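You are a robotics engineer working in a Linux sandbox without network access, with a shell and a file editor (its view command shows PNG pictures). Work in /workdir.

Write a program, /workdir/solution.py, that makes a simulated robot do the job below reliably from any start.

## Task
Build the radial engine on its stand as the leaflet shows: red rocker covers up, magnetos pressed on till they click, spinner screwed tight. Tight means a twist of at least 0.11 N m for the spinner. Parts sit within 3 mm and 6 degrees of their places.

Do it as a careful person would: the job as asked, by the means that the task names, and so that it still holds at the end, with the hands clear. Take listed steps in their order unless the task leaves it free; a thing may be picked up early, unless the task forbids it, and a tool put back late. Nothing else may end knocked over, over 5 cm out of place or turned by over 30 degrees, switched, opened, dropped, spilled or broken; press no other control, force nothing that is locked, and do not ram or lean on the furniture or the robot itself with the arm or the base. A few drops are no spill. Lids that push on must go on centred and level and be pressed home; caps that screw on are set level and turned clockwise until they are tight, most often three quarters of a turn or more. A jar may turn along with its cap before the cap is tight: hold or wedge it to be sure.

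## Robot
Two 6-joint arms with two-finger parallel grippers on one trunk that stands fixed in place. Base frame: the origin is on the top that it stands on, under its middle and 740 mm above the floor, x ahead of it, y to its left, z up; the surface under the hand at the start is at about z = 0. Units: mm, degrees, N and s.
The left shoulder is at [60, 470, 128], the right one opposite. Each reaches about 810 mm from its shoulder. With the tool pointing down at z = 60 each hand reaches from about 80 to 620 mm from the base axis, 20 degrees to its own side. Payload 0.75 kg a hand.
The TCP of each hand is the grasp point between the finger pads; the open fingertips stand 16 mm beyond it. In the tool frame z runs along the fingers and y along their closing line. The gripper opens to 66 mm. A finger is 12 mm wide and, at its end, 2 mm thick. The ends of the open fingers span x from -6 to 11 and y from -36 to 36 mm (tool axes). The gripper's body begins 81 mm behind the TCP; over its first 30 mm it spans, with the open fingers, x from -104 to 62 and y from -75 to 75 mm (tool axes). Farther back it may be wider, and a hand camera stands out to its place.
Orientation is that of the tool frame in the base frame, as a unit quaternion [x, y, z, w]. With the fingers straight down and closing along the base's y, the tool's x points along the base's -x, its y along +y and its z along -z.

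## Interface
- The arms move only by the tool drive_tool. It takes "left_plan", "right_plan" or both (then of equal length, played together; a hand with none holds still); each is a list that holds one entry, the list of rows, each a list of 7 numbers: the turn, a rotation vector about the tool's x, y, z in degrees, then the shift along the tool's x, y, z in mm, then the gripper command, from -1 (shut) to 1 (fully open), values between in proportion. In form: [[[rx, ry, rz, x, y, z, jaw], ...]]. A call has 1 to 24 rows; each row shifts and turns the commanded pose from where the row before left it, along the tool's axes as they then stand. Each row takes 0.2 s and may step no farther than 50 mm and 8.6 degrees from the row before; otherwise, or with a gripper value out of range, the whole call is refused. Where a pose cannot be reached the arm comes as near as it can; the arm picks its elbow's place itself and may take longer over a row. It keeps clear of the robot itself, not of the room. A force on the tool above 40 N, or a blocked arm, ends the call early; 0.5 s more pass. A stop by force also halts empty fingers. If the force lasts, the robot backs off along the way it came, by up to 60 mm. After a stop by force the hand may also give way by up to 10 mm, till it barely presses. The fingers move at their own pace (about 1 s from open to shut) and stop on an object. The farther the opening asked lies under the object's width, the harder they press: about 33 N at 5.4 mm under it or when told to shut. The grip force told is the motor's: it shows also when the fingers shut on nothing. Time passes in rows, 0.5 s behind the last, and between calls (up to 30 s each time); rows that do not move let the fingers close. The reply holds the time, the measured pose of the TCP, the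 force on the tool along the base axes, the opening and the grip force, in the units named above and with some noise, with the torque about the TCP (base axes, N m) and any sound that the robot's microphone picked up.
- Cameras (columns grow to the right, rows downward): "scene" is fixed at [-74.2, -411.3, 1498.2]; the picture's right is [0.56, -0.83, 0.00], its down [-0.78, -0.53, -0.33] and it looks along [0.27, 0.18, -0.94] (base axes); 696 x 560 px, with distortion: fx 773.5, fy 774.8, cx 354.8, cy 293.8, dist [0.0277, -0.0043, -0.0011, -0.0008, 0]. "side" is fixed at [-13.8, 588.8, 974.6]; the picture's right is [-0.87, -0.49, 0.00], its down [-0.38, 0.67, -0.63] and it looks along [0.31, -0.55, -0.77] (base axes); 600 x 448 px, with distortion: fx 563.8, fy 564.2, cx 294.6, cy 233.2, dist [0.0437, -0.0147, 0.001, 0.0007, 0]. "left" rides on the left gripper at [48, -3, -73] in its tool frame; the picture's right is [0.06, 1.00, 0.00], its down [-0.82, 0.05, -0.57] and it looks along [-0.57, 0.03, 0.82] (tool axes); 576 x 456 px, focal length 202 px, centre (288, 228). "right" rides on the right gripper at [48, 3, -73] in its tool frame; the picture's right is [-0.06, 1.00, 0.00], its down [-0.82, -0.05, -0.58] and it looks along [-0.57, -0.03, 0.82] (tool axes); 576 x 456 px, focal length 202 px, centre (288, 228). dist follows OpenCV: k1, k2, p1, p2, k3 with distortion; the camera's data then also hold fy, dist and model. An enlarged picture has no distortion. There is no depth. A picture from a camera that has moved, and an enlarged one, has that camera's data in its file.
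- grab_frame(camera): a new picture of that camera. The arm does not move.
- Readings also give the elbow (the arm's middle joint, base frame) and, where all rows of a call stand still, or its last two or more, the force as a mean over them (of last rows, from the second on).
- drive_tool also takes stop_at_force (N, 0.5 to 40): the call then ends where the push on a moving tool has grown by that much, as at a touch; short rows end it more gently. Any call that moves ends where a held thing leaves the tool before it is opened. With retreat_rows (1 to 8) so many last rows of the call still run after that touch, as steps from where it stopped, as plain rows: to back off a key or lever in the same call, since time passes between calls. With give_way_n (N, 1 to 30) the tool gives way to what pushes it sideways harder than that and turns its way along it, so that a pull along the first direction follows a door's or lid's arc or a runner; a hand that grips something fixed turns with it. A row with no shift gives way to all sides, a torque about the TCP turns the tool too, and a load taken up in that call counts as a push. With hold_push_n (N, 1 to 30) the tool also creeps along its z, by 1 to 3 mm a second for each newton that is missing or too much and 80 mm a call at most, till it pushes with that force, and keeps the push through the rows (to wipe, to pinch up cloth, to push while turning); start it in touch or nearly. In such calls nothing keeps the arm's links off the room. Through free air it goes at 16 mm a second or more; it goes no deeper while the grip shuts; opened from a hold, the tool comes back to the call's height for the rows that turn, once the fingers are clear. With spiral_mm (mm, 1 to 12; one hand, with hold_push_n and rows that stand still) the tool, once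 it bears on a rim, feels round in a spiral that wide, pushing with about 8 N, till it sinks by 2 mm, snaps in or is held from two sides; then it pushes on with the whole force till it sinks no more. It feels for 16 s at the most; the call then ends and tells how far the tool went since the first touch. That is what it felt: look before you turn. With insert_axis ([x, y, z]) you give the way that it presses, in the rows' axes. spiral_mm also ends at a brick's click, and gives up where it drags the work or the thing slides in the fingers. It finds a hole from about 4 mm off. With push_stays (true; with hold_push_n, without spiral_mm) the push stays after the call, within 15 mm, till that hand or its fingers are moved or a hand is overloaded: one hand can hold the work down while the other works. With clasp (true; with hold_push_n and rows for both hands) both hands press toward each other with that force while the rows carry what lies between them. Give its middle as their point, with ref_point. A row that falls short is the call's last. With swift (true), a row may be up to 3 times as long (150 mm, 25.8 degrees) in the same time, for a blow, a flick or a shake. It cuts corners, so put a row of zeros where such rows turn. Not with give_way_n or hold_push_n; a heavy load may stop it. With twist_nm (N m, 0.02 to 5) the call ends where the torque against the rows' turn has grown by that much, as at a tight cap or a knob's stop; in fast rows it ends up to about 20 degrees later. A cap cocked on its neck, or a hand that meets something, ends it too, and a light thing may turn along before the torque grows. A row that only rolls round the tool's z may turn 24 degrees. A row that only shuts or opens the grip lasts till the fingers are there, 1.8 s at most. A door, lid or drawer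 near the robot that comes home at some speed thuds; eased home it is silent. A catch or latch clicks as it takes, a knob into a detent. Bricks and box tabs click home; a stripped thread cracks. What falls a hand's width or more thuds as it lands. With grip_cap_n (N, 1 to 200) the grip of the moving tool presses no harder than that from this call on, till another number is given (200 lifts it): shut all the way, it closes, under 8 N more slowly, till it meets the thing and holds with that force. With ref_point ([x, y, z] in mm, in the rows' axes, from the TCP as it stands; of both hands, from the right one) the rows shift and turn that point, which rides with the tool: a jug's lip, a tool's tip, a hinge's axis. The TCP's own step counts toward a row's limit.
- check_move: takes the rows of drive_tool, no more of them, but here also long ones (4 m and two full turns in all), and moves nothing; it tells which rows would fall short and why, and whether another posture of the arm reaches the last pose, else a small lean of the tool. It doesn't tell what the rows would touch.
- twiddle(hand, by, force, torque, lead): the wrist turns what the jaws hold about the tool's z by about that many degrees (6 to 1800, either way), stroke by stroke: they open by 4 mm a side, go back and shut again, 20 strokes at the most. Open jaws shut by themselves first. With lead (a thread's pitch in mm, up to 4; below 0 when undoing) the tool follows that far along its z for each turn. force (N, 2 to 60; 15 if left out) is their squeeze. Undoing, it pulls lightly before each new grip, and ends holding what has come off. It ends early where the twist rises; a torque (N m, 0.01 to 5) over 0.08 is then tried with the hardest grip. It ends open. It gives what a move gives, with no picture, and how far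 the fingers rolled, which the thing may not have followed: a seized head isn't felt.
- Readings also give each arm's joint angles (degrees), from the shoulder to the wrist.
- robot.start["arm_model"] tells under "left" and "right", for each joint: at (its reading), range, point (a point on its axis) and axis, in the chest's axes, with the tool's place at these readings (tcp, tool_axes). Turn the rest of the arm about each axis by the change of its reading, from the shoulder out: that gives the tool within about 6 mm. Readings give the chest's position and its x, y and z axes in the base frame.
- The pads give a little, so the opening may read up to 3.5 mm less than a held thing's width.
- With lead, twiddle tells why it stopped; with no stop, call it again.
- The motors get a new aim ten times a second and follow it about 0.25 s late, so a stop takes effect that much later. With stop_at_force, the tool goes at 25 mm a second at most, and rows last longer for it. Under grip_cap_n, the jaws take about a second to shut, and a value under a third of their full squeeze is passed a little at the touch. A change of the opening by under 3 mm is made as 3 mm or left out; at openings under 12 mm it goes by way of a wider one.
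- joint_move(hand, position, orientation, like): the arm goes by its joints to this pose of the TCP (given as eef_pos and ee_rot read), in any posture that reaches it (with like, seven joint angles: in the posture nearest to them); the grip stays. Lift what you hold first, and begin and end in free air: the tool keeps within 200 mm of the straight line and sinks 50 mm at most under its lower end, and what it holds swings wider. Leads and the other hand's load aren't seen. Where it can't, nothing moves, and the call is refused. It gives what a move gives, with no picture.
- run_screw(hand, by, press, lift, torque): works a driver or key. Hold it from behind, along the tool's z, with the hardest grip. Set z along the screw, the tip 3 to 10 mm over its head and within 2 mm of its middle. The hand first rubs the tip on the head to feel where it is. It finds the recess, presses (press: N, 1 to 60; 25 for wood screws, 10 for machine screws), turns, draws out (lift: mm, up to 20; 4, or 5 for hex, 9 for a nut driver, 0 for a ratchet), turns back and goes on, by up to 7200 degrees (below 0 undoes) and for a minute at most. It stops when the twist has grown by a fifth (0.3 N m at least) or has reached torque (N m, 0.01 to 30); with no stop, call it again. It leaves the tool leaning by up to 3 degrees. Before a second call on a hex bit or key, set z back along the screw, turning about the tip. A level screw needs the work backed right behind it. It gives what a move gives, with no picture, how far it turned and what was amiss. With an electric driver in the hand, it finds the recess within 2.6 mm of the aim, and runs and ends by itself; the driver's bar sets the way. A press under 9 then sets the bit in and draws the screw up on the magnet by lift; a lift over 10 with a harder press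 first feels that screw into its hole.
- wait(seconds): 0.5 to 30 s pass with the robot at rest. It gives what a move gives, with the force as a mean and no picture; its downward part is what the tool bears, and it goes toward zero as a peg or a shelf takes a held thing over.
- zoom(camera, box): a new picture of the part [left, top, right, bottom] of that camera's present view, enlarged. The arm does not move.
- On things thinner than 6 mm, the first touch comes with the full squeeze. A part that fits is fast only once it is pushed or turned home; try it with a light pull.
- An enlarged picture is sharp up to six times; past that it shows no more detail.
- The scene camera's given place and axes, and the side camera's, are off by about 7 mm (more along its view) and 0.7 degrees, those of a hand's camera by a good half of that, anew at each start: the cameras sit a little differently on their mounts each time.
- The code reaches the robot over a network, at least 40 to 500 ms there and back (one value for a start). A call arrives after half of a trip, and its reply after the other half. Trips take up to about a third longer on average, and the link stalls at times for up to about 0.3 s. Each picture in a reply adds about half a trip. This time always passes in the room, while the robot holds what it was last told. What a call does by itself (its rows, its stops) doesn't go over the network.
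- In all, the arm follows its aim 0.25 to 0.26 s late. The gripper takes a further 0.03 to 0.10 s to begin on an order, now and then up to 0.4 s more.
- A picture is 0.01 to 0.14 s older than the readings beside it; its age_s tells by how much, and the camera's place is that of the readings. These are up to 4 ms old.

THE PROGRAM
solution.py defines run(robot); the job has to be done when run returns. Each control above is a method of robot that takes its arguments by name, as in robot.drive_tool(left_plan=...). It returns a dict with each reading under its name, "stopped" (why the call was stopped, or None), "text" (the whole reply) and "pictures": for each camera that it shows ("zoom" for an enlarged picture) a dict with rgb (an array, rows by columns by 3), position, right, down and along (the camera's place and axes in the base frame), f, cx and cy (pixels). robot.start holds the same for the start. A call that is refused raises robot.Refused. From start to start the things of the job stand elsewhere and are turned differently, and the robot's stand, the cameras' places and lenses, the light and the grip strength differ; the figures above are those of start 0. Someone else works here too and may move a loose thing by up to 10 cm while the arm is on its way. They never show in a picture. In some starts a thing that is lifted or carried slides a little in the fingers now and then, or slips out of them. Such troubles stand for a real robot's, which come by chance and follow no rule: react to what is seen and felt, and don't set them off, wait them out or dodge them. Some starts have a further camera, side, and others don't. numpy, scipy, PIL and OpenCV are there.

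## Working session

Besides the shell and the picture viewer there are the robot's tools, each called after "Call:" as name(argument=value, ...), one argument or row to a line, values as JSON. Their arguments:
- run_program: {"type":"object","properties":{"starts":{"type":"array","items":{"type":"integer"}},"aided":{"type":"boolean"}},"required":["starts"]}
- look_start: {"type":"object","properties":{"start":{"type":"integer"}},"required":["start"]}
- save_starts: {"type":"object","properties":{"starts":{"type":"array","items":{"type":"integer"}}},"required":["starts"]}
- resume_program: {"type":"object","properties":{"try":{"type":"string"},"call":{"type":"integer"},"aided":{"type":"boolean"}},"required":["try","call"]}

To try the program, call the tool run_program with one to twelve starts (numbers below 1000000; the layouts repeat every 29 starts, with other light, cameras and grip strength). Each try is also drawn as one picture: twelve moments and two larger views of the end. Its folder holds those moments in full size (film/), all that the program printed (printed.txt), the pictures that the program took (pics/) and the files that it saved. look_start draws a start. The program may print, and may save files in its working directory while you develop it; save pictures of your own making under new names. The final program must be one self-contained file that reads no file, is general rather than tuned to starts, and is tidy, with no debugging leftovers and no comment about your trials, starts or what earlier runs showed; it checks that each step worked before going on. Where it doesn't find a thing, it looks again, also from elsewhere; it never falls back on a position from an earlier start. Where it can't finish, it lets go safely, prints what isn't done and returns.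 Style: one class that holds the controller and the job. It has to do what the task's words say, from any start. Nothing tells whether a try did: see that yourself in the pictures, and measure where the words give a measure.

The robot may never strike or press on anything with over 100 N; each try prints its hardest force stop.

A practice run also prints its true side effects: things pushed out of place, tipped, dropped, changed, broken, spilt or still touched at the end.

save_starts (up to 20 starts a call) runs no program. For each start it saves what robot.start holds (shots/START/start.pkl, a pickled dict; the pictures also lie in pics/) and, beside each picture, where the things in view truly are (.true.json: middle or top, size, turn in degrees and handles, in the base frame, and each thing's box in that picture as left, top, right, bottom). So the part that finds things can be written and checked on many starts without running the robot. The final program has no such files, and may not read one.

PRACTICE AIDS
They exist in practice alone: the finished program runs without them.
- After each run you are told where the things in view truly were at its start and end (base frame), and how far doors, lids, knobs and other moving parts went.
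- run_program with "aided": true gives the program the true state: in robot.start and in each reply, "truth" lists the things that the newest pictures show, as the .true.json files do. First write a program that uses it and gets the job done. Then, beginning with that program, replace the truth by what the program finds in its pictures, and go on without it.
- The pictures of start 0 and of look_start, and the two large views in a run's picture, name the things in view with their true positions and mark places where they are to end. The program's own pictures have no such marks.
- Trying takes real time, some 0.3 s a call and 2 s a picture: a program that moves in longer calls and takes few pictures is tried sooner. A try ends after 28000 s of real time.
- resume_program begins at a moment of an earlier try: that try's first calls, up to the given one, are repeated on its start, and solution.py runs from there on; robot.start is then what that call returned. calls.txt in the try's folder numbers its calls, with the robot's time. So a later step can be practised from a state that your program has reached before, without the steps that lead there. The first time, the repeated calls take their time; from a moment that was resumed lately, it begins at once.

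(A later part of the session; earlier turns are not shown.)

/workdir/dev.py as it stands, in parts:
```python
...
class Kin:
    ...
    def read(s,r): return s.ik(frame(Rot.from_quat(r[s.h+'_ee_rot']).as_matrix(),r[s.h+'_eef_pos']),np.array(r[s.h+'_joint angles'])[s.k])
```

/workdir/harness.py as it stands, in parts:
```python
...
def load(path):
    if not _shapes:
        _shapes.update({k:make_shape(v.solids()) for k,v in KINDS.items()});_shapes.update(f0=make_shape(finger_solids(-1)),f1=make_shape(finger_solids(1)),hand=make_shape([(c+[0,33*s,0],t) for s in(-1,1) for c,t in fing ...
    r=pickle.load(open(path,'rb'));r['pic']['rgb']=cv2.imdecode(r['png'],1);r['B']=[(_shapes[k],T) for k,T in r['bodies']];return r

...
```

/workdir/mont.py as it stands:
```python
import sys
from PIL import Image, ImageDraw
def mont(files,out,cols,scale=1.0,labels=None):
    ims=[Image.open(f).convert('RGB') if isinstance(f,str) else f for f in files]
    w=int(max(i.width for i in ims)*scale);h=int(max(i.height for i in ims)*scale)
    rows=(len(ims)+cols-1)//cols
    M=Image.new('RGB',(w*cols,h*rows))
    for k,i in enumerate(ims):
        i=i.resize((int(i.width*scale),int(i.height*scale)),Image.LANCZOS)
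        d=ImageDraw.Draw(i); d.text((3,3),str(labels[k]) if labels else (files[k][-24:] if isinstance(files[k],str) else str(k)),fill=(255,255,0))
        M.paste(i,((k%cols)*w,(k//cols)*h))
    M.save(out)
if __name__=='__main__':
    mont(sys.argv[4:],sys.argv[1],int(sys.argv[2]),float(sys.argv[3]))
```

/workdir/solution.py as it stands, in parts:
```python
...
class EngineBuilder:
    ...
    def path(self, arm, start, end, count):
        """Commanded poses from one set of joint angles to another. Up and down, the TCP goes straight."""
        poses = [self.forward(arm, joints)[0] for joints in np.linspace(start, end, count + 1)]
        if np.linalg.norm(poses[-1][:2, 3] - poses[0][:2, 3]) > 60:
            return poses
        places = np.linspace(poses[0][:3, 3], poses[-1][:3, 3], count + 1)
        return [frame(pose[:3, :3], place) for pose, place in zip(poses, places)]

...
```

Call:
run_program(
  starts=[80,81,82,83,84,85,86,87,88,90],
)

```text
start 80: the program ran to its end; ended at 1247 s after 1631 calls; force stops 0; side effects: none; picture: runs/047_start80/film.png
truly, at the start (base frame, mm): engine stand middle [390.0, -239.0, 75.0], turned -74.0 degrees; exhaust ring middle [248.0, -443.0, 15.0], turned -89.0 degrees; cam drum middle [248.0, -443.0, 20.0], turned -89.0 degrees; engine cylinder middle [211.0, -53.0, 24.0], turned -92.0 degrees; engine cylinder middle [214.0, 41.0, 24.0], turned -92.0 degrees; engine cylinder middle [276.0, -56.0, 24.0], turned -92.0 degrees; engine cylinder middle [280.0, 38.0, 24.0], turned -92.0 degrees; engine cylinder middle [342.0, -59.0, 24.0], turned -92.0 degrees; engine cylinder middle [346.0, 35.0, 24.0], turned -92.0 degrees; engine cylinder middle [408.0, -61.0, 24.0], turned -92.0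 degrees; front crankcase middle [397.0, -419.0, 23.0], turned -89.0 degrees; planet gear middle [296.0, -570.0, 14.0], turned -89.0 degrees; planet gear middle [344.0, -570.0, 14.0], turned -89.0 degrees; planet gear middle [392.0, -569.0, 14.0], turned -89.0 degrees; sun gear middle [440.0, -568.0, 19.0], turned -89.0 degrees; nose case middle [424.0, 34.0, 24.0], turned -92.0 degrees
truly, at the end (base frame, mm): engine stand middle [390.0, -239.0, 75.0], turned -74.0 degrees; exhaust ring middle [390.0, -238.0, 41.0], turned 123.0 degrees; cam drum middle [389.0, -238.0, 58.0], turned -162.0 degrees; engine cylinder middle [447.0, -222.0, 64.0], turned 16.0 degrees; engine cylinder middle [362.0, -186.0, 64.0], turned 118.0 degrees; engine cylinder middle [413.0, -184.0, 64.0], turned 67.0 degrees; engine cylinder middle [393.0, -298.0, 64.0], turned -87.0 degrees; engine cylinder middle [438.0, -273.0, 64.0], turned -36.0 degrees; engine cylinder middle [332.0, -228.0, 64.0], turned 170.0 degrees; engine cylinder middle [345.0, -277.0, 64.0], turned -139.0 degrees; front crankcase middle [387.0, -239.0, 85.0], turned -74.0 degrees; planet gear middle [406.0, -234.0, 94.0], turned 26.0 degrees; planet gear middle [377.0, -226.0, 94.0], turned 163.0 degrees; planet gear middle [385.0, -256.0, 94.0], turned -67.0 degrees; sun gear middle [390.0, -238.0, 99.0], turned -37.0 degrees; nose case middle [390.0, -238.0, 104.0], turned 90.0 degrees
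The engine is built.

start 81: the program ran to its end; ended at 1542 s after 1217 calls; force stops 0; side effects: none; picture: runs/047_start81/film.png
truly, at the start (base frame, mm): engine stand middle [373.0, -188.0, 75.0], turned -71.0 degrees; exhaust ring middle [270.0, -420.0, 15.0], turned -89.0 degrees; cam drum middle [270.0, -420.0, 20.0], turned -89.0 degrees; engine cylinder middle [208.0, 21.0, 24.0], turned -90.0 degrees; engine cylinder middle [208.0, 115.0, 24.0], turned -90.0 degrees; engine cylinder middle [274.0, 21.0, 24.0], turned -90.0 degrees; engine cylinder middle [274.0, 115.0, 24.0], turned -90.0 degrees; engine cylinder middle [340.0, 21.0, 24.0], turned -90.0 degrees; engine cylinder middle [340.0, 115.0, 24.0], turned -90.0 degrees; engine cylinder middle [406.0, 21.0, 24.0], turned -90.0 degrees; front crankcase middle [419.0, -394.0, 23.0], turned -89.0 degrees; planet gear middle [319.0, -547.0, 14.0], turned -89.0 degrees; planet gear middle [367.0, -546.0, 14.0], turned -89.0 degrees; planet gear middle [415.0, -544.0, 14.0], turned -89.0 degrees; sun gear middle [463.0, -543.0, 19.0], turned -89.0 degrees; nose case middle [418.0, 116.0, 24.0], turned -90.0 degrees
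truly, at the end (base frame, mm): engine stand middle [374.0, -188.0, 75.0], turned -71.0 degrees; exhaust ring middle [374.0, -188.0, 41.0], turned -38.0 degrees; cam drum middle [374.0, -188.0, 58.0], turned -52.0 degrees; engine cylinder middle [393.0, -132.0, 64.0], turned 70.0 degrees; engine cylinder middle [342.0, -137.0, 64.0], turned 122.0 degrees; engine cylinder middle [430.0, -169.0, 64.0], turned 19.0 degrees; engine cylinder middle [380.0, -247.0, 64.0], turned -84.0 degrees; engine cylinder middle [424.0, -220.0, 64.0], turned -33.0 degrees; engine cylinder middle [315.0, -181.0, 64.0], turned 173.0 degrees; engine cylinder middle [332.0, -229.0, 64.0], turned -136.0 degrees; front crankcase middle [372.0, -188.0, 85.0], turned -71.0 degrees; planet gear middle [391.0, -182.0, 94.0], turned -162.0 degrees; sun gear middle [374.0, -188.0, 99.0], turned 38.0 degrees; nose case middle [374.0, -188.0, 104.0], turned 66.0 degrees; propeller middle [374.0, -188.0, 128.0], turned -72.0 degrees; magneto middle [361.0, -225.0, 98.0], turned 89.0 degrees
The engine is built.

start 82: the program ran to its end; ended at 1306 s after 1159 calls; force stops 0; side effects: none; picture: runs/047_start82/film.png
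truly, at the start (base frame, mm): engine stand middle [342.0, -196.0, 75.0], turned -104.0 degrees; exhaust ring middle [282.0, -373.0, 15.0], turned -90.0 degrees; cam drum middle [282.0, -373.0, 20.0], turned -90.0 degrees; engine cylinder middle [190.0, -12.0, 24.0], turned -76.0 degrees; engine cylinder middle [168.0, 80.0, 24.0], turned -76.0 degrees; engine cylinder middle [255.0, 4.0, 24.0], turned -76.0 degrees; engine cylinder middle [232.0, 95.0, 24.0], turned -76.0 degrees; engine cylinder middle [319.0, 20.0, 24.0], turned -76.0 degrees; engine cylinder middle [296.0, 111.0, 24.0], turned -76.0 degrees; engine cylinder middle [383.0, 36.0, 24.0], turned -76.0 degrees; front crankcase middle [432.0, -350.0, 23.0], turned -90.0 degrees; planet gear middle [329.0, -501.0, 14.0], turned -90.0 degrees; planet gear middle [377.0, -501.0, 14.0], turned -90.0 degrees; planet gear middle [425.0, -500.0, 14.0], turned -90.0 degrees; sun gear middle [473.0, -500.0, 19.0], turned -90.0 degrees; nose case middle [371.0, 131.0, 24.0], turned -76.0 degrees
truly, at the end (base frame, mm): engine stand middle [342.0, -196.0, 75.0], turned -104.0 degrees; exhaust ring middle [342.0, -196.0, 41.0], turned 123.0 degrees; cam drum middle [342.0, -196.0, 58.0], turned -161.0 degrees; engine cylinder middle [389.0, -160.0, 64.0], turned 38.0 degrees; engine cylinder middle [399.0, -210.0, 64.0], turned -14.0 degrees; engine cylinder middle [342.0, -137.0, 64.0], turned 89.0 degrees; engine cylinder middle [296.0, -158.0, 64.0], turned 141.0 degrees; engine cylinder middle [315.0, -249.0, 64.0], turned -117.0 degrees; engine cylinder middle [367.0, -249.0, 64.0], turned -65.0 degrees; engine cylinder middle [284.0, -208.0, 64.0], turned -168.0 degrees; front crankcase middle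 [339.0, -195.0, 85.0], turned -104.0 degrees; planet gear middle [359.0, -200.0, 94.0], turned -114.0 degrees; planet gear middle [336.0, -179.0, 94.0], turned -175.0 degrees; planet gear middle [329.0, -209.0, 94.0], turned -23.0 degrees; sun gear middle [342.0, -196.0, 99.0], turned 129.0 degrees; nose case middle [342.0, -196.0, 104.0], turned 47.0 degrees
Trying again: the cylinder does not go on in this hold.
The engine is built.

start 83: the program ran to its end; ended at 1404 s after 1336 calls; force stops 0; side effects: none; picture: runs/047_start83/film.png
truly, at the start (base frame, mm): engine stand middle [336.0, -176.0, 75.0], turned -87.0 degrees; exhaust ring middle [247.0, -415.0, 15.0], turned -88.0 degrees; cam drum middle [247.0, -415.0, 20.0], turned -88.0 degrees; engine cylinder middle [183.0, -20.0, 24.0], turned -76.0 degrees; engine cylinder middle [160.0, 71.0, 24.0], turned -76.0 degrees; engine cylinder middle [247.0, -4.0, 24.0], turned -76.0 degrees; engine cylinder middle [224.0, 87.0, 24.0], turned -76.0 degrees; engine cylinder middle [311.0, 12.0, 24.0], turned -76.0 degrees; engine cylinder middle [288.0, 104.0, 24.0], turned -76.0 degrees; engine cylinder middle [375.0, 29.0, 24.0], turned -76.0 degrees; front crankcase middle [396.0, -387.0, 23.0], turned -88.0 degrees; planet gear middle [297.0, -541.0, 14.0], turned -88.0 degrees; planet gear middle [345.0, -539.0, 14.0], turned -88.0 degrees; planet gear middle [393.0, -538.0, 14.0], turned -88.0 degrees; sun gear middle [441.0, -536.0, 19.0], turned -88.0 degrees; nose case middle [363.0, 124.0, 24.0], turned -76.0 degrees
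truly, at the end (base frame, mm): engine stand middle [337.0, -176.0, 75.0], turned -87.0 degrees; exhaust ring middle [337.0, -176.0, 41.0], turned -39.0 degrees; cam drum middle [336.0, -176.0, 58.0], turned -113.0 degrees; engine cylinder middle [372.0, -128.0, 64.0], turned 54.0 degrees; engine cylinder middle [321.0, -119.0, 64.0], turned 106.0 degrees; engine cylinder middle [396.0, -173.0, 64.0], turned 3.0 degrees; engine cylinder middle [376.0, -220.0, 64.0], turned -48.0 degrees; engine cylinder middle [327.0, -234.0, 64.0], turned -100.0 degrees; engine cylinder middle [282.0, -152.0, 64.0], turned 157.0 degrees; engine cylinder middle [285.0, -204.0, 64.0], turned -151.0 degrees; front crankcase middle [335.0, -176.0, 85.0], turned -87.0 degrees; planet gear middle [354.0, -175.0, 94.0], turned -170.0 degrees; planet gear middle [327.0, -161.0, 94.0], turned 121.0 degrees; planet gear middle [329.0, -192.0, 94.0], turned -118.0 degrees; sun gear middle [337.0, -175.0, 99.0], turned 17.0 degrees; nose case middle [336.0, -175.0, 104.0], turned 78.0 degrees
Trying again: the cylinder does not go on in this hold.
The engine is built.

start 84: the program ran to its end; ended at 1643 s after 1129 calls; force stops 0; side effects: none; picture: runs/047_start84/film.png
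truly, at the start (base frame, mm): engine stand middle [405.0, -191.0, 75.0], turned -71.0 degrees; exhaust ring middle [277.0, -413.0, 15.0], turned -95.0 degrees; cam drum middle [277.0, -413.0, 20.0], turned -95.0 degrees; engine cylinder middle [247.0, -5.0, 24.0], turned -88.0 degrees; engine cylinder middle [244.0, 89.0, 24.0], turned -88.0 degrees; engine cylinder middle [313.0, -3.0, 24.0], turned -88.0 degrees; engine cylinder middle [310.0, 91.0, 24.0], turned -88.0 degrees; engine cylinder middle [379.0, -1.0, 24.0], turned -88.0 degrees; engine cylinder middle [376.0, 92.0, 24.0], turned -88.0 degrees; engine cylinder middle [445.0, 1.0, 24.0], turned -88.0 degrees; front crankcase middle [428.0, -404.0, 23.0], turned -95.0 degrees; planet gear middle [312.0, -544.0, 14.0], turned -95.0 degrees; planet gear middle [359.0, -549.0, 14.0], turned -95.0 degrees; planet gear middle [407.0, -553.0, 14.0], turned -95.0 degrees; sun gear middle [455.0, -557.0, 19.0], turned -95.0 degrees; nose case middle [454.0, 96.0, 24.0], turned -88.0 degrees
truly, at the end (base frame, mm): engine stand middle [405.0, -191.0, 75.0], turned -71.0 degrees; exhaust ring middle [405.0, -191.0, 41.0], turned 30.0 degrees; cam drum middle [405.0, -191.0, 58.0], turned -133.0 degrees; engine cylinder middle [424.0, -135.0, 64.0], turned 71.0 degrees; engine cylinder middle [455.0, -222.0, 64.0], turned -32.0 degrees; engine cylinder middle [461.0, -172.0, 64.0], turned 19.0 degrees; engine cylinder middle [412.0, -250.0, 64.0], turned -83.0 degrees; engine cylinder middle [374.0, -140.0, 64.0], turned 122.0 degrees; engine cylinder middle [346.0, -185.0, 64.0], turned 174.0 degrees; engine cylinder middle [363.0, -233.0, 64.0], turned -135.0 degrees; front crankcase middle [403.0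, -192.0, 85.0], turned -71.0 degrees; planet gear middle [421.0, -185.0, 94.0], turned -170.0 degrees; planet gear middle [391.0, -179.0, 94.0], turned 129.0 degrees; planet gear middle [401.0, -208.0, 94.0], turned -112.0 degrees; sun gear middle [405.0, -191.0, 99.0], turned -143.0 degrees; nose case middle [405.0, -191.0, 104.0], turned -37.0 degrees
Trying again: the cylinder is not where it was.
The engine is built.

start 85: the program ran to its end; ended at 1743 s after 1218 calls; force stops 0; side effects: none; picture: runs/047_start85/film.png
truly, at the start (base frame, mm): engine stand middle [413.0, -182.0, 75.0], turned -65.0 degrees; exhaust ring middle [265.0, -374.0, 15.0], turned -96.0 degrees; cam drum middle [265.0, -374.0, 20.0], turned -96.0 degrees; engine cylinder middle [178.0, 50.0, 24.0], turned -106.0 degrees; engine cylinder middle [204.0, 140.0, 24.0], turned -106.0 degrees; engine cylinder middle [241.0, 31.0, 24.0], turned -106.0 degrees; engine cylinder middle [268.0, 122.0, 24.0], turned -106.0 degrees; engine cylinder middle [305.0, 13.0, 24.0], turned -106.0 degrees; engine cylinder middle [331.0, 103.0, 24.0], turned -106.0 degrees; engine cylinder middle [368.0, -6.0, 24.0], turned -106.0 degrees; front crankcase middle [416.0, -367.0, 23.0], turned -96.0 degrees; planet gear middle [298.0, -505.0, 14.0], turned -96.0 degrees; planet gear middle [346.0, -510.0, 14.0], turned -96.0 degrees; planet gear middle [393.0, -515.0, 14.0], turned -96.0 degrees; sun gear middle [441.0, -520.0, 19.0], turned -96.0 degrees; nose case middle [406.0, 82.0, 24.0], turned -106.0 degrees
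truly, at the end (base frame, mm): engine stand middle [413.0, -182.0, 75.0], turned -65.0 degrees; exhaust ring middle [413.0, -182.0, 41.0], turned 3.0 degrees; cam drum middle [413.0, -182.0, 58.0], turned -86.0 degrees; engine cylinder middle [427.0, -124.0, 64.0], turned 77.0 degrees; engine cylinder middle [376.0, -228.0, 64.0], turned -129.0 degrees; engine cylinder middle [467.0, -157.0, 64.0], turned 24.0 degrees; engine cylinder middle [354.0, -182.0, 64.0], turned 179.0 degrees; engine cylinder middle [376.0, -135.0, 64.0], turned 128.0 degrees; engine cylinder middle [426.0, -240.0, 64.0], turned -77.0 degrees; engine cylinder middle [466.0, -208.0, 64.0], turned -26.0 degrees; front crankcase middle [411.0, -183.0, 85.0], turned -65.0 degrees; planet gear middle [398.0, -172.0, 94.0], turned -136.0 degrees; planet gear middle [412.0, -200.0, 94.0], turned -14.0 degrees; sun gear middle [413.0, -182.0, 99.0], turned -152.0 degrees; nose case middle [413.0, -181.0, 104.0], turned 68.0 degrees; propeller middle [413.0, -182.0, 128.0], turned 116.0 degrees
Trying again: the cylinder is not where it was.
The engine is built.

start 86: the program ran to its end; ended at 1427 s after 1076 calls; force stops 0; side effects: none; picture: runs/047_start86/film.png
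truly, at the start (base frame, mm): engine stand middle [344.0, -173.0, 75.0], turned -79.0 degrees; exhaust ring middle [245.0, -371.0, 15.0], turned -87.0 degrees; cam drum middle [245.0, -371.0, 20.0], turned -87.0 degrees; engine cylinder middle [188.0, -23.0, 24.0], turned -72.0 degrees; engine cylinder middle [160.0, 66.0, 24.0], turned -72.0 degrees; engine cylinder middle [251.0, -3.0, 24.0], turned -72.0 degrees; engine cylinder middle [222.0, 86.0, 24.0], turned -72.0 degrees; engine cylinder middle [314.0, 17.0, 24.0], turned -72.0 degrees; engine cylinder middle [285.0, 106.0, 24.0], turned -72.0 degrees; engine cylinder middle [377.0, 37.0, 24.0], turned -72.0 degrees; front crankcase middle [393.0, -342.0, 23.0], turned -87.0 degrees; planet gear middle [297.0, -497.0, 14.0], turned -87.0 degrees; planet gear middle [345.0, -494.0, 14.0], turned -87.0 degrees; planet gear middle [392.0, -492.0, 14.0], turned -87.0 degrees; sun gear middle [440.0, -490.0, 19.0], turned -87.0 degrees; nose case middle [359.0, 132.0, 24.0], turned -72.0 degrees
truly, at the end (base frame, mm): engine stand middle [344.0, -173.0, 75.0], turned -79.0 degrees; exhaust ring middle [345.0, -173.0, 41.0], turned 16.0 degrees; cam drum middle [345.0, -173.0, 58.0], turned -72.0 degrees; engine cylinder middle [371.0, -120.0, 64.0], turned 63.0 degrees; engine cylinder middle [320.0, -119.0, 64.0], turned 114.0 degrees; engine cylinder middle [403.0, -161.0, 64.0], turned 11.0 degrees; engine cylinder middle [287.0, -158.0, 64.0], turned 165.0 degrees; engine cylinder middle [390.0, -211.0, 64.0], turned -40.0 degrees; engine cylinder middle [343.0, -232.0, 64.0], turned -92.0 degrees; engine cylinder middle [297.0, -209.0, 64.0], turned -143.0 degrees; front crankcase middle [342.0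, -174.0, 85.0], turned -79.0 degrees; planet gear middle [361.0, -170.0, 94.0], turned -88.0 degrees; planet gear middle [332.0, -160.0, 94.0], turned -149.0 degrees; planet gear middle [338.0, -190.0, 94.0], turned -28.0 degrees; sun gear middle [344.0, -173.0, 99.0], turned -134.0 degrees; nose case middle [345.0, -173.0, 104.0], turned 90.0 degrees
Trying again: the cylinder is not where it was.
The engine is built.

start 87: the program ran to its end; ended at 1304 s after 1018 calls; force stops 0; side effects: none; picture: runs/047_start87/film.png
truly, at the start (base frame, mm): engine stand middle [332.0, -189.0, 75.0], turned -109.0 degrees; exhaust ring middle [290.0, -427.0, 15.0], turned -91.0 degrees; cam drum middle [290.0, -427.0, 20.0], turned -91.0 degrees; engine cylinder middle [198.0, -39.0, 24.0], turned -79.0 degrees; engine cylinder middle [180.0, 53.0, 24.0], turned -79.0 degrees; engine cylinder middle [263.0, -27.0, 24.0], turned -79.0 degrees; engine cylinder middle [245.0, 66.0, 24.0], turned -79.0 degrees; engine cylinder middle [328.0, -14.0, 24.0], turned -79.0 degrees; engine cylinder middle [310.0, 78.0, 24.0], turned -79.0 degrees; engine cylinder middle [393.0, -2.0, 24.0], turned -79.0 degrees; front crankcase middle [441.0, -409.0, 23.0], turned -91.0 degrees; planet gear middle [333.0, -556.0, 14.0], turned -91.0 degrees; planet gear middle [381.0, -557.0, 14.0], turned -91.0 degrees; planet gear middle [429.0, -558.0, 14.0], turned -91.0 degrees; sun gear middle [477.0, -560.0, 19.0], turned -91.0 degrees; nose case middle [386.0, 94.0, 24.0], turned -79.0 degrees
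truly, at the end (base frame, mm): engine stand middle [332.0, -189.0, 75.0], turned -109.0 degrees; exhaust ring middle [332.0, -189.0, 41.0], turned -78.0 degrees; cam drum middle [333.0, -189.0, 58.0], turned -94.0 degrees; engine cylinder middle [382.0, -158.0, 64.0], turned 33.0 degrees; engine cylinder middle [339.0, -130.0, 64.0], turned 83.0 degrees; engine cylinder middle [353.0, -245.0, 64.0], turned -70.0 degrees; engine cylinder middle [388.0, -208.0, 64.0], turned -18.0 degrees; engine cylinder middle [274.0, -196.0, 64.0], turned -173.0 degrees; engine cylinder middle [290.0, -148.0, 64.0], turned 135.0 degrees; engine cylinder middle [301.0, -240.0, 64.0], turned -122.0 degrees; front crankcase middle [330.0, -189.0, 85.0], turned -109.0 degrees; planet gear middle [349.0, -195.0, 94.0], turned 170.0 degrees; planet gear middle [329.0, -172.0, 94.0], turned 108.0 degrees; planet gear middle [319.0, -202.0, 94.0], turned -130.0 degrees; sun gear middle [332.0, -189.0, 99.0], turned 178.0 degrees; nose case middle [332.0, -189.0, 104.0], turned -49.0 degrees
Trying again: the cylinder is not where it was.
The engine is built.

start 88: the program ran to its end; ended at 1310 s after 1675 calls; force stops 0; side effects: none; picture: runs/047_start88/film.png
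truly, at the start (base frame, mm): engine stand middle [403.0, -259.0, 75.0], turned -99.0 degrees; exhaust ring middle [261.0, -442.0, 15.0], turned -92.0 degrees; cam drum middle [261.0, -442.0, 20.0], turned -92.0 degrees; engine cylinder middle [204.0, -66.0, 24.0], turned -89.0 degrees; engine cylinder middle [203.0, 28.0, 24.0], turned -89.0 degrees; engine cylinder middle [270.0, -65.0, 24.0], turned -89.0 degrees; engine cylinder middle [269.0, 29.0, 24.0], turned -89.0 degrees; engine cylinder middle [336.0, -64.0, 24.0], turned -89.0 degrees; engine cylinder middle [335.0, 30.0, 24.0], turned -89.0 degrees; engine cylinder middle [402.0, -63.0, 24.0], turned -89.0 degrees; front crankcase middle [411.0, -426.0, 23.0], turned -92.0 degrees; planet gear middle [302.0, -571.0, 14.0], turned -92.0 degrees; planet gear middle [350.0, -573.0, 14.0], turned -92.0 degrees; planet gear middle [398.0, -575.0, 14.0], turned -92.0 degrees; sun gear middle [445.0, -577.0, 19.0], turned -92.0 degrees; nose case middle [413.0, 32.0, 24.0], turned -89.0 degrees
truly, at the end (base frame, mm): engine stand middle [403.0, -259.0, 75.0], turned -99.0 degrees; exhaust ring middle [403.0, -259.0, 41.0], turned -13.0 degrees; cam drum middle [403.0, -259.0, 58.0], turned -176.0 degrees; engine cylinder middle [447.0, -219.0, 64.0], turned 42.0 degrees; engine cylinder middle [462.0, -269.0, 64.0], turned -9.0 degrees; engine cylinder middle [347.0, -275.0, 64.0], turned -164.0 degrees; engine cylinder middle [355.0, -225.0, 64.0], turned 145.0 degrees; engine cylinder middle [400.0, -200.0, 64.0], turned 94.0 degrees; engine cylinder middle [381.0, -313.0, 64.0], turned -112.0 degrees; engine cylinder middle [433.0, -310.0, 64.0], turned -61.0 degrees; front crankcase middle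 [402.0, -259.0, 85.0], turned -99.0 degrees; planet gear middle [421.0, -262.0, 94.0], turned -23.0 degrees; planet gear middle [397.0, -242.0, 94.0], turned 100.0 degrees; planet gear middle [392.0, -272.0, 94.0], turned -139.0 degrees; sun gear middle [403.0, -259.0, 99.0], turned -122.0 degrees; nose case middle [404.0, -259.0, 104.0], turned 68.0 degrees
Trying again: the cylinder is not where it was.
Trying again: the cover slipped out of the fingers.
The engine is built.

start 90: the program ran to its end; ended at 1355 s after 1228 calls; force stops 0; side effects: none; picture: runs/047_start90/film.png
truly, at the start (base frame, mm): engine stand middle [410.0, -207.0, 75.0], turned -65.0 degrees; exhaust ring middle [294.0, -409.0, 15.0], turned -96.0 degrees; cam drum middle [294.0, -409.0, 20.0], turned -96.0 degrees; engine cylinder middle [174.0, -34.0, 24.0], turned -68.0 degrees; engine cylinder middle [139.0, 53.0, 24.0], turned -68.0 degrees; engine cylinder middle [235.0, -9.0, 24.0], turned -68.0 degrees; engine cylinder middle [200.0, 78.0, 24.0], turned -68.0 degrees; engine cylinder middle [296.0, 16.0, 24.0], turned -68.0 degrees; engine cylinder middle [261.0, 103.0, 24.0], turned -68.0 degrees; engine cylinder middle [358.0, 41.0, 24.0], turned -68.0 degrees; front crankcase middle [445.0, -403.0, 23.0], turned -96.0 degrees; planet gear middle [326.0, -541.0, 14.0], turned -96.0 degrees; planet gear middle [373.0, -546.0, 14.0], turned -96.0 degrees; planet gear middle [421.0, -551.0, 14.0], turned -96.0 degrees; sun gear middle [469.0, -556.0, 19.0], turned -96.0 degrees; nose case middle [332.0, 134.0, 24.0], turned -68.0 degrees
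truly, at the end (base frame, mm): engine stand middle [411.0, -207.0, 75.0], turned -65.0 degrees; exhaust ring middle [411.0, -207.0, 41.0], turned -11.0 degrees; cam drum middle [410.0, -207.0, 58.0], turned -132.0 degrees; engine cylinder middle [425.0, -149.0, 64.0], turned 76.0 degrees; engine cylinder middle [463.0, -234.0, 64.0], turned -27.0 degrees; engine cylinder middle [464.0, -182.0, 64.0], turned 25.0 degrees; engine cylinder middle [422.0, -265.0, 64.0], turned -78.0 degrees; engine cylinder middle [374.0, -160.0, 64.0], turned 128.0 degrees; engine cylinder middle [373.0, -253.0, 64.0], turned -130.0 degrees; engine cylinder middle [351.0, -205.0, 64.0], turned 179.0 degrees; front crankcase middle [409.0, -208.0, 85.0], turned -65.0 degrees; planet gear middle [427.0, -200.0, 94.0], turned -150.0 degrees; planet gear middle [396.0, -197.0, 94.0], turned 135.0 degrees; planet gear middle [409.0, -225.0, 94.0], turned -110.0 degrees; sun gear middle [410.0, -207.0, 99.0], turned -30.0 degrees; nose case middle [411.0, -207.0, 104.0], turned 78.0 degrees
Trying again: the cylinder is not where it was.
Trying again: the propeller does not go on in this hold.
The engine is built.
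```

```bash
cd /workdir; cmp solution.py final_v1.py && echo unchanged; python - <<'E'
import re
s=open('t32.py').read()
s=re.sub(r"truth=\{.*\}\n","truth={80:(390,-239,-74),81:(374,-188,-71),82:(342,-196,-104),83:(337,-176,-87),84:(405,-191,-71),85:(413,-182,-65),86:(344,-173,-79),87:(332,-189,-109),88:(403,-259,-99),90:(411,-207,-65)}\n",s).replace('044_','047_')
open('t33.py','w').write(s)
E
python t33.py; python - <<'E'
import glob,os
from mont import mont
from PIL import Image
import numpy as np
def pics(run): return sorted(glob.glob(run+'/pics/*_zoom.png'),key=lambda f:int(os.path.basename(f).split('_')[0]))
def arr(f): return np.array(Image.open(f).convert('RGB'))/255.
def bright(f): return Image.fromarray((255*arr(f)**(1/1.5)).astype(np.uint8))
def blue(f):
    a=arr(f)[::4,::4];return np.mean((a[...,2]>1.35*a[...,0])&(a[...,2]>0.1))
ims=[];lab=[]
for s in (81,85):
    fs=pics(f'runs/047_start{s}');k=next(i for i in range(len(fs)-60,len(fs)) if blue(fs[i])>0.1)
    for f in fs[k-3:k+1]: ims.append(bright(f));lab.append(f'{s} '+os.path.basename(f))
mont(ims,'v/c.png',4,0.65,lab)
E
```

```text
unchanged
80 propeller off by 0.3 deg, tips 201 mm apart
81 propeller off by -0.8 deg, tips 202 mm apart
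82 propeller off by 1.0 deg, tips 202 mm apart
83 propeller off by 0.8 deg, tips 199 mm apart
84 propeller off by 0.7 deg, tips 199 mm apart
85 propeller off by 0.5 deg, tips 201 mm apart
86 propeller off by 1.3 deg, tips 200 mm apart
87 propeller off by 0.4 deg, tips 202 mm apart
88 propeller off by -0.9 deg, tips 201 mm apart
90 propeller off by 1.6 deg, tips 201 mm apart
```

View /workdir/v/a.png

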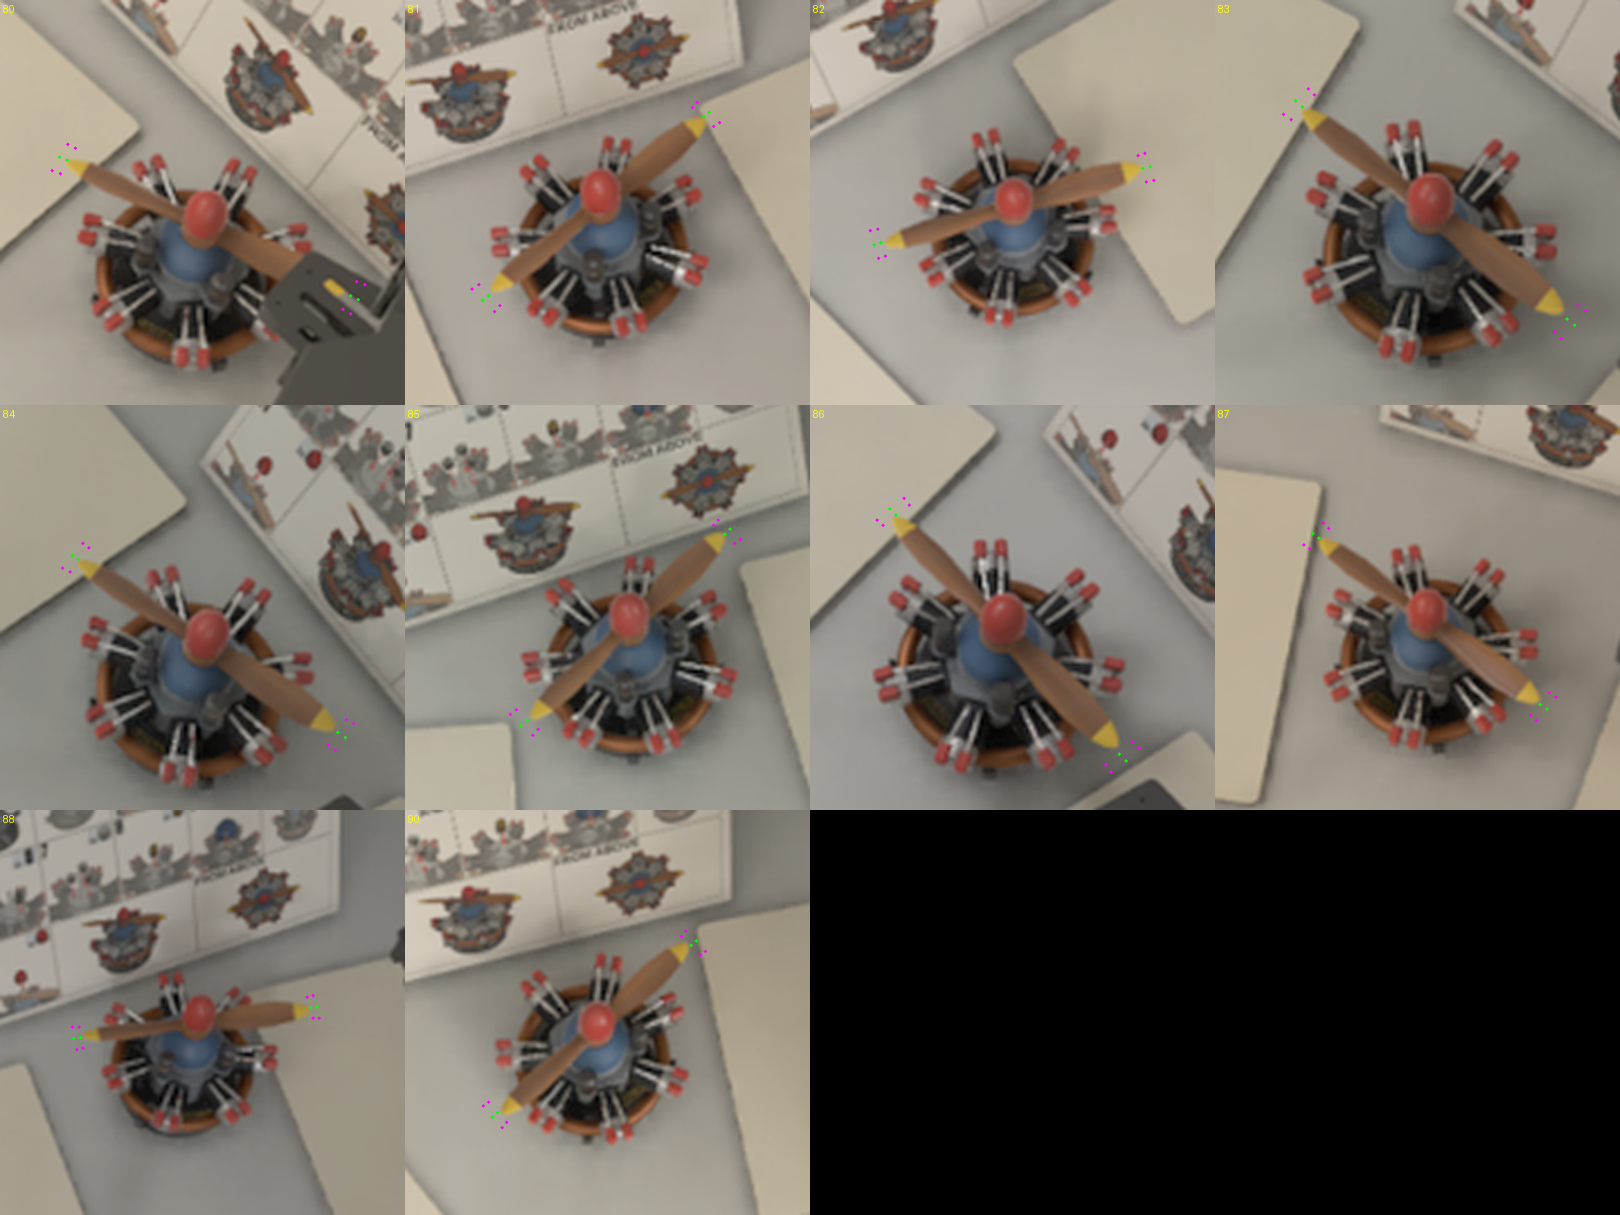

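View /workdir/v/b.png

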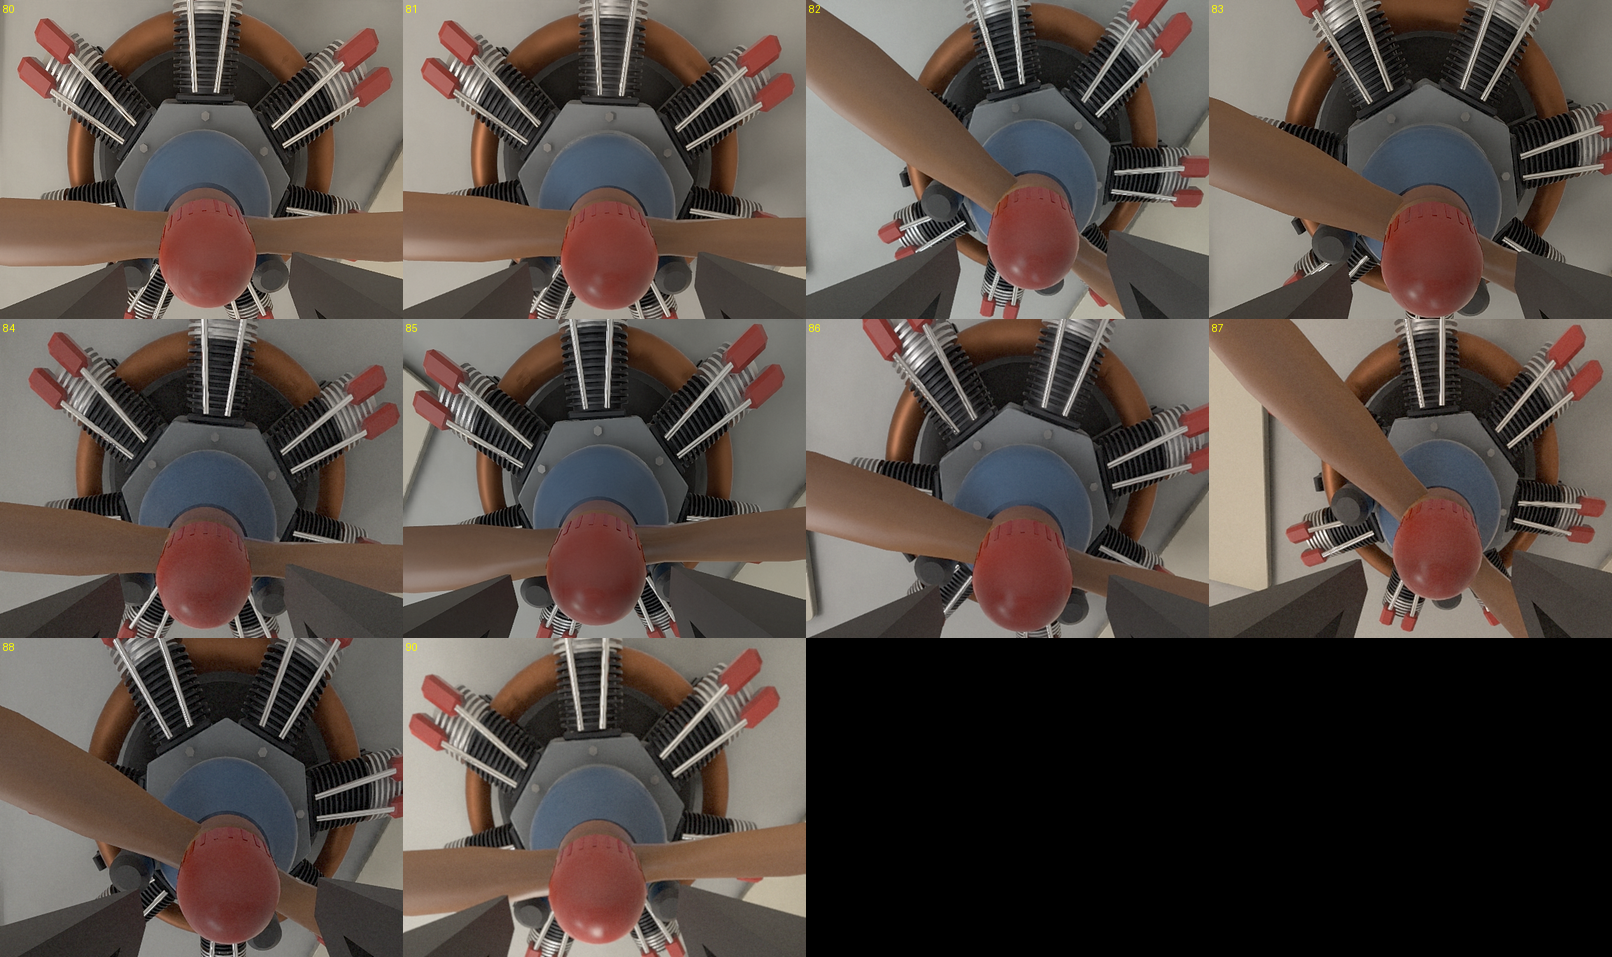

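View /workdir/v/c.png

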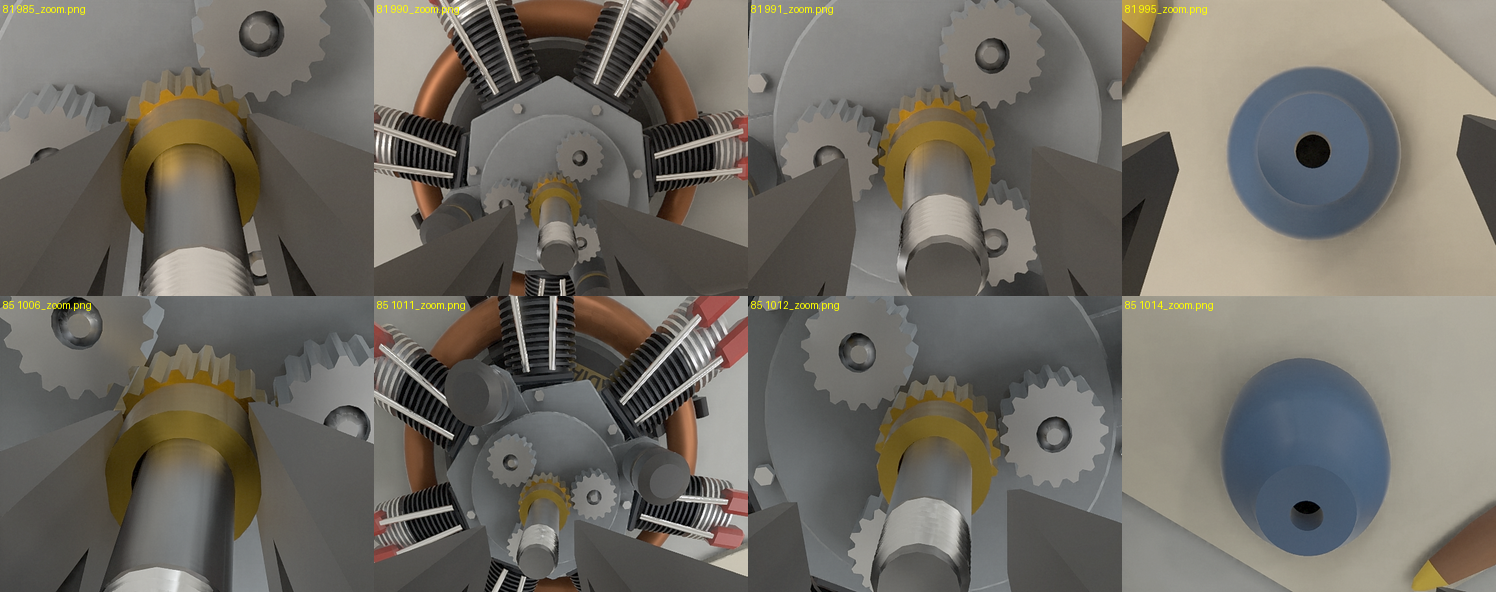

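```bash
cd /workdir; python - <<'E'
import glob,os,json
from mont import mont
from PIL import Image
import numpy as np
fs=sorted(glob.glob('runs/047_start88/pics/*_zoom.png'),key=lambda f:int(os.path.basename(f).split('_')[0]))
def bright(f): return Image.fromarray((255*(np.array(Image.open(f).convert('RGB'))/255.)**(1/1.5)).astype(np.uint8))
sel=fs[-112:-72]
mont([bright(f) for f in sel],'v/c.png',8,0.33,[os.path.basename(f)[:-9]+' z%.0f'%json.load(open(f[:-4]+'.json'))['position'][2] for f in sel])
E
```

```text
(no output)
```

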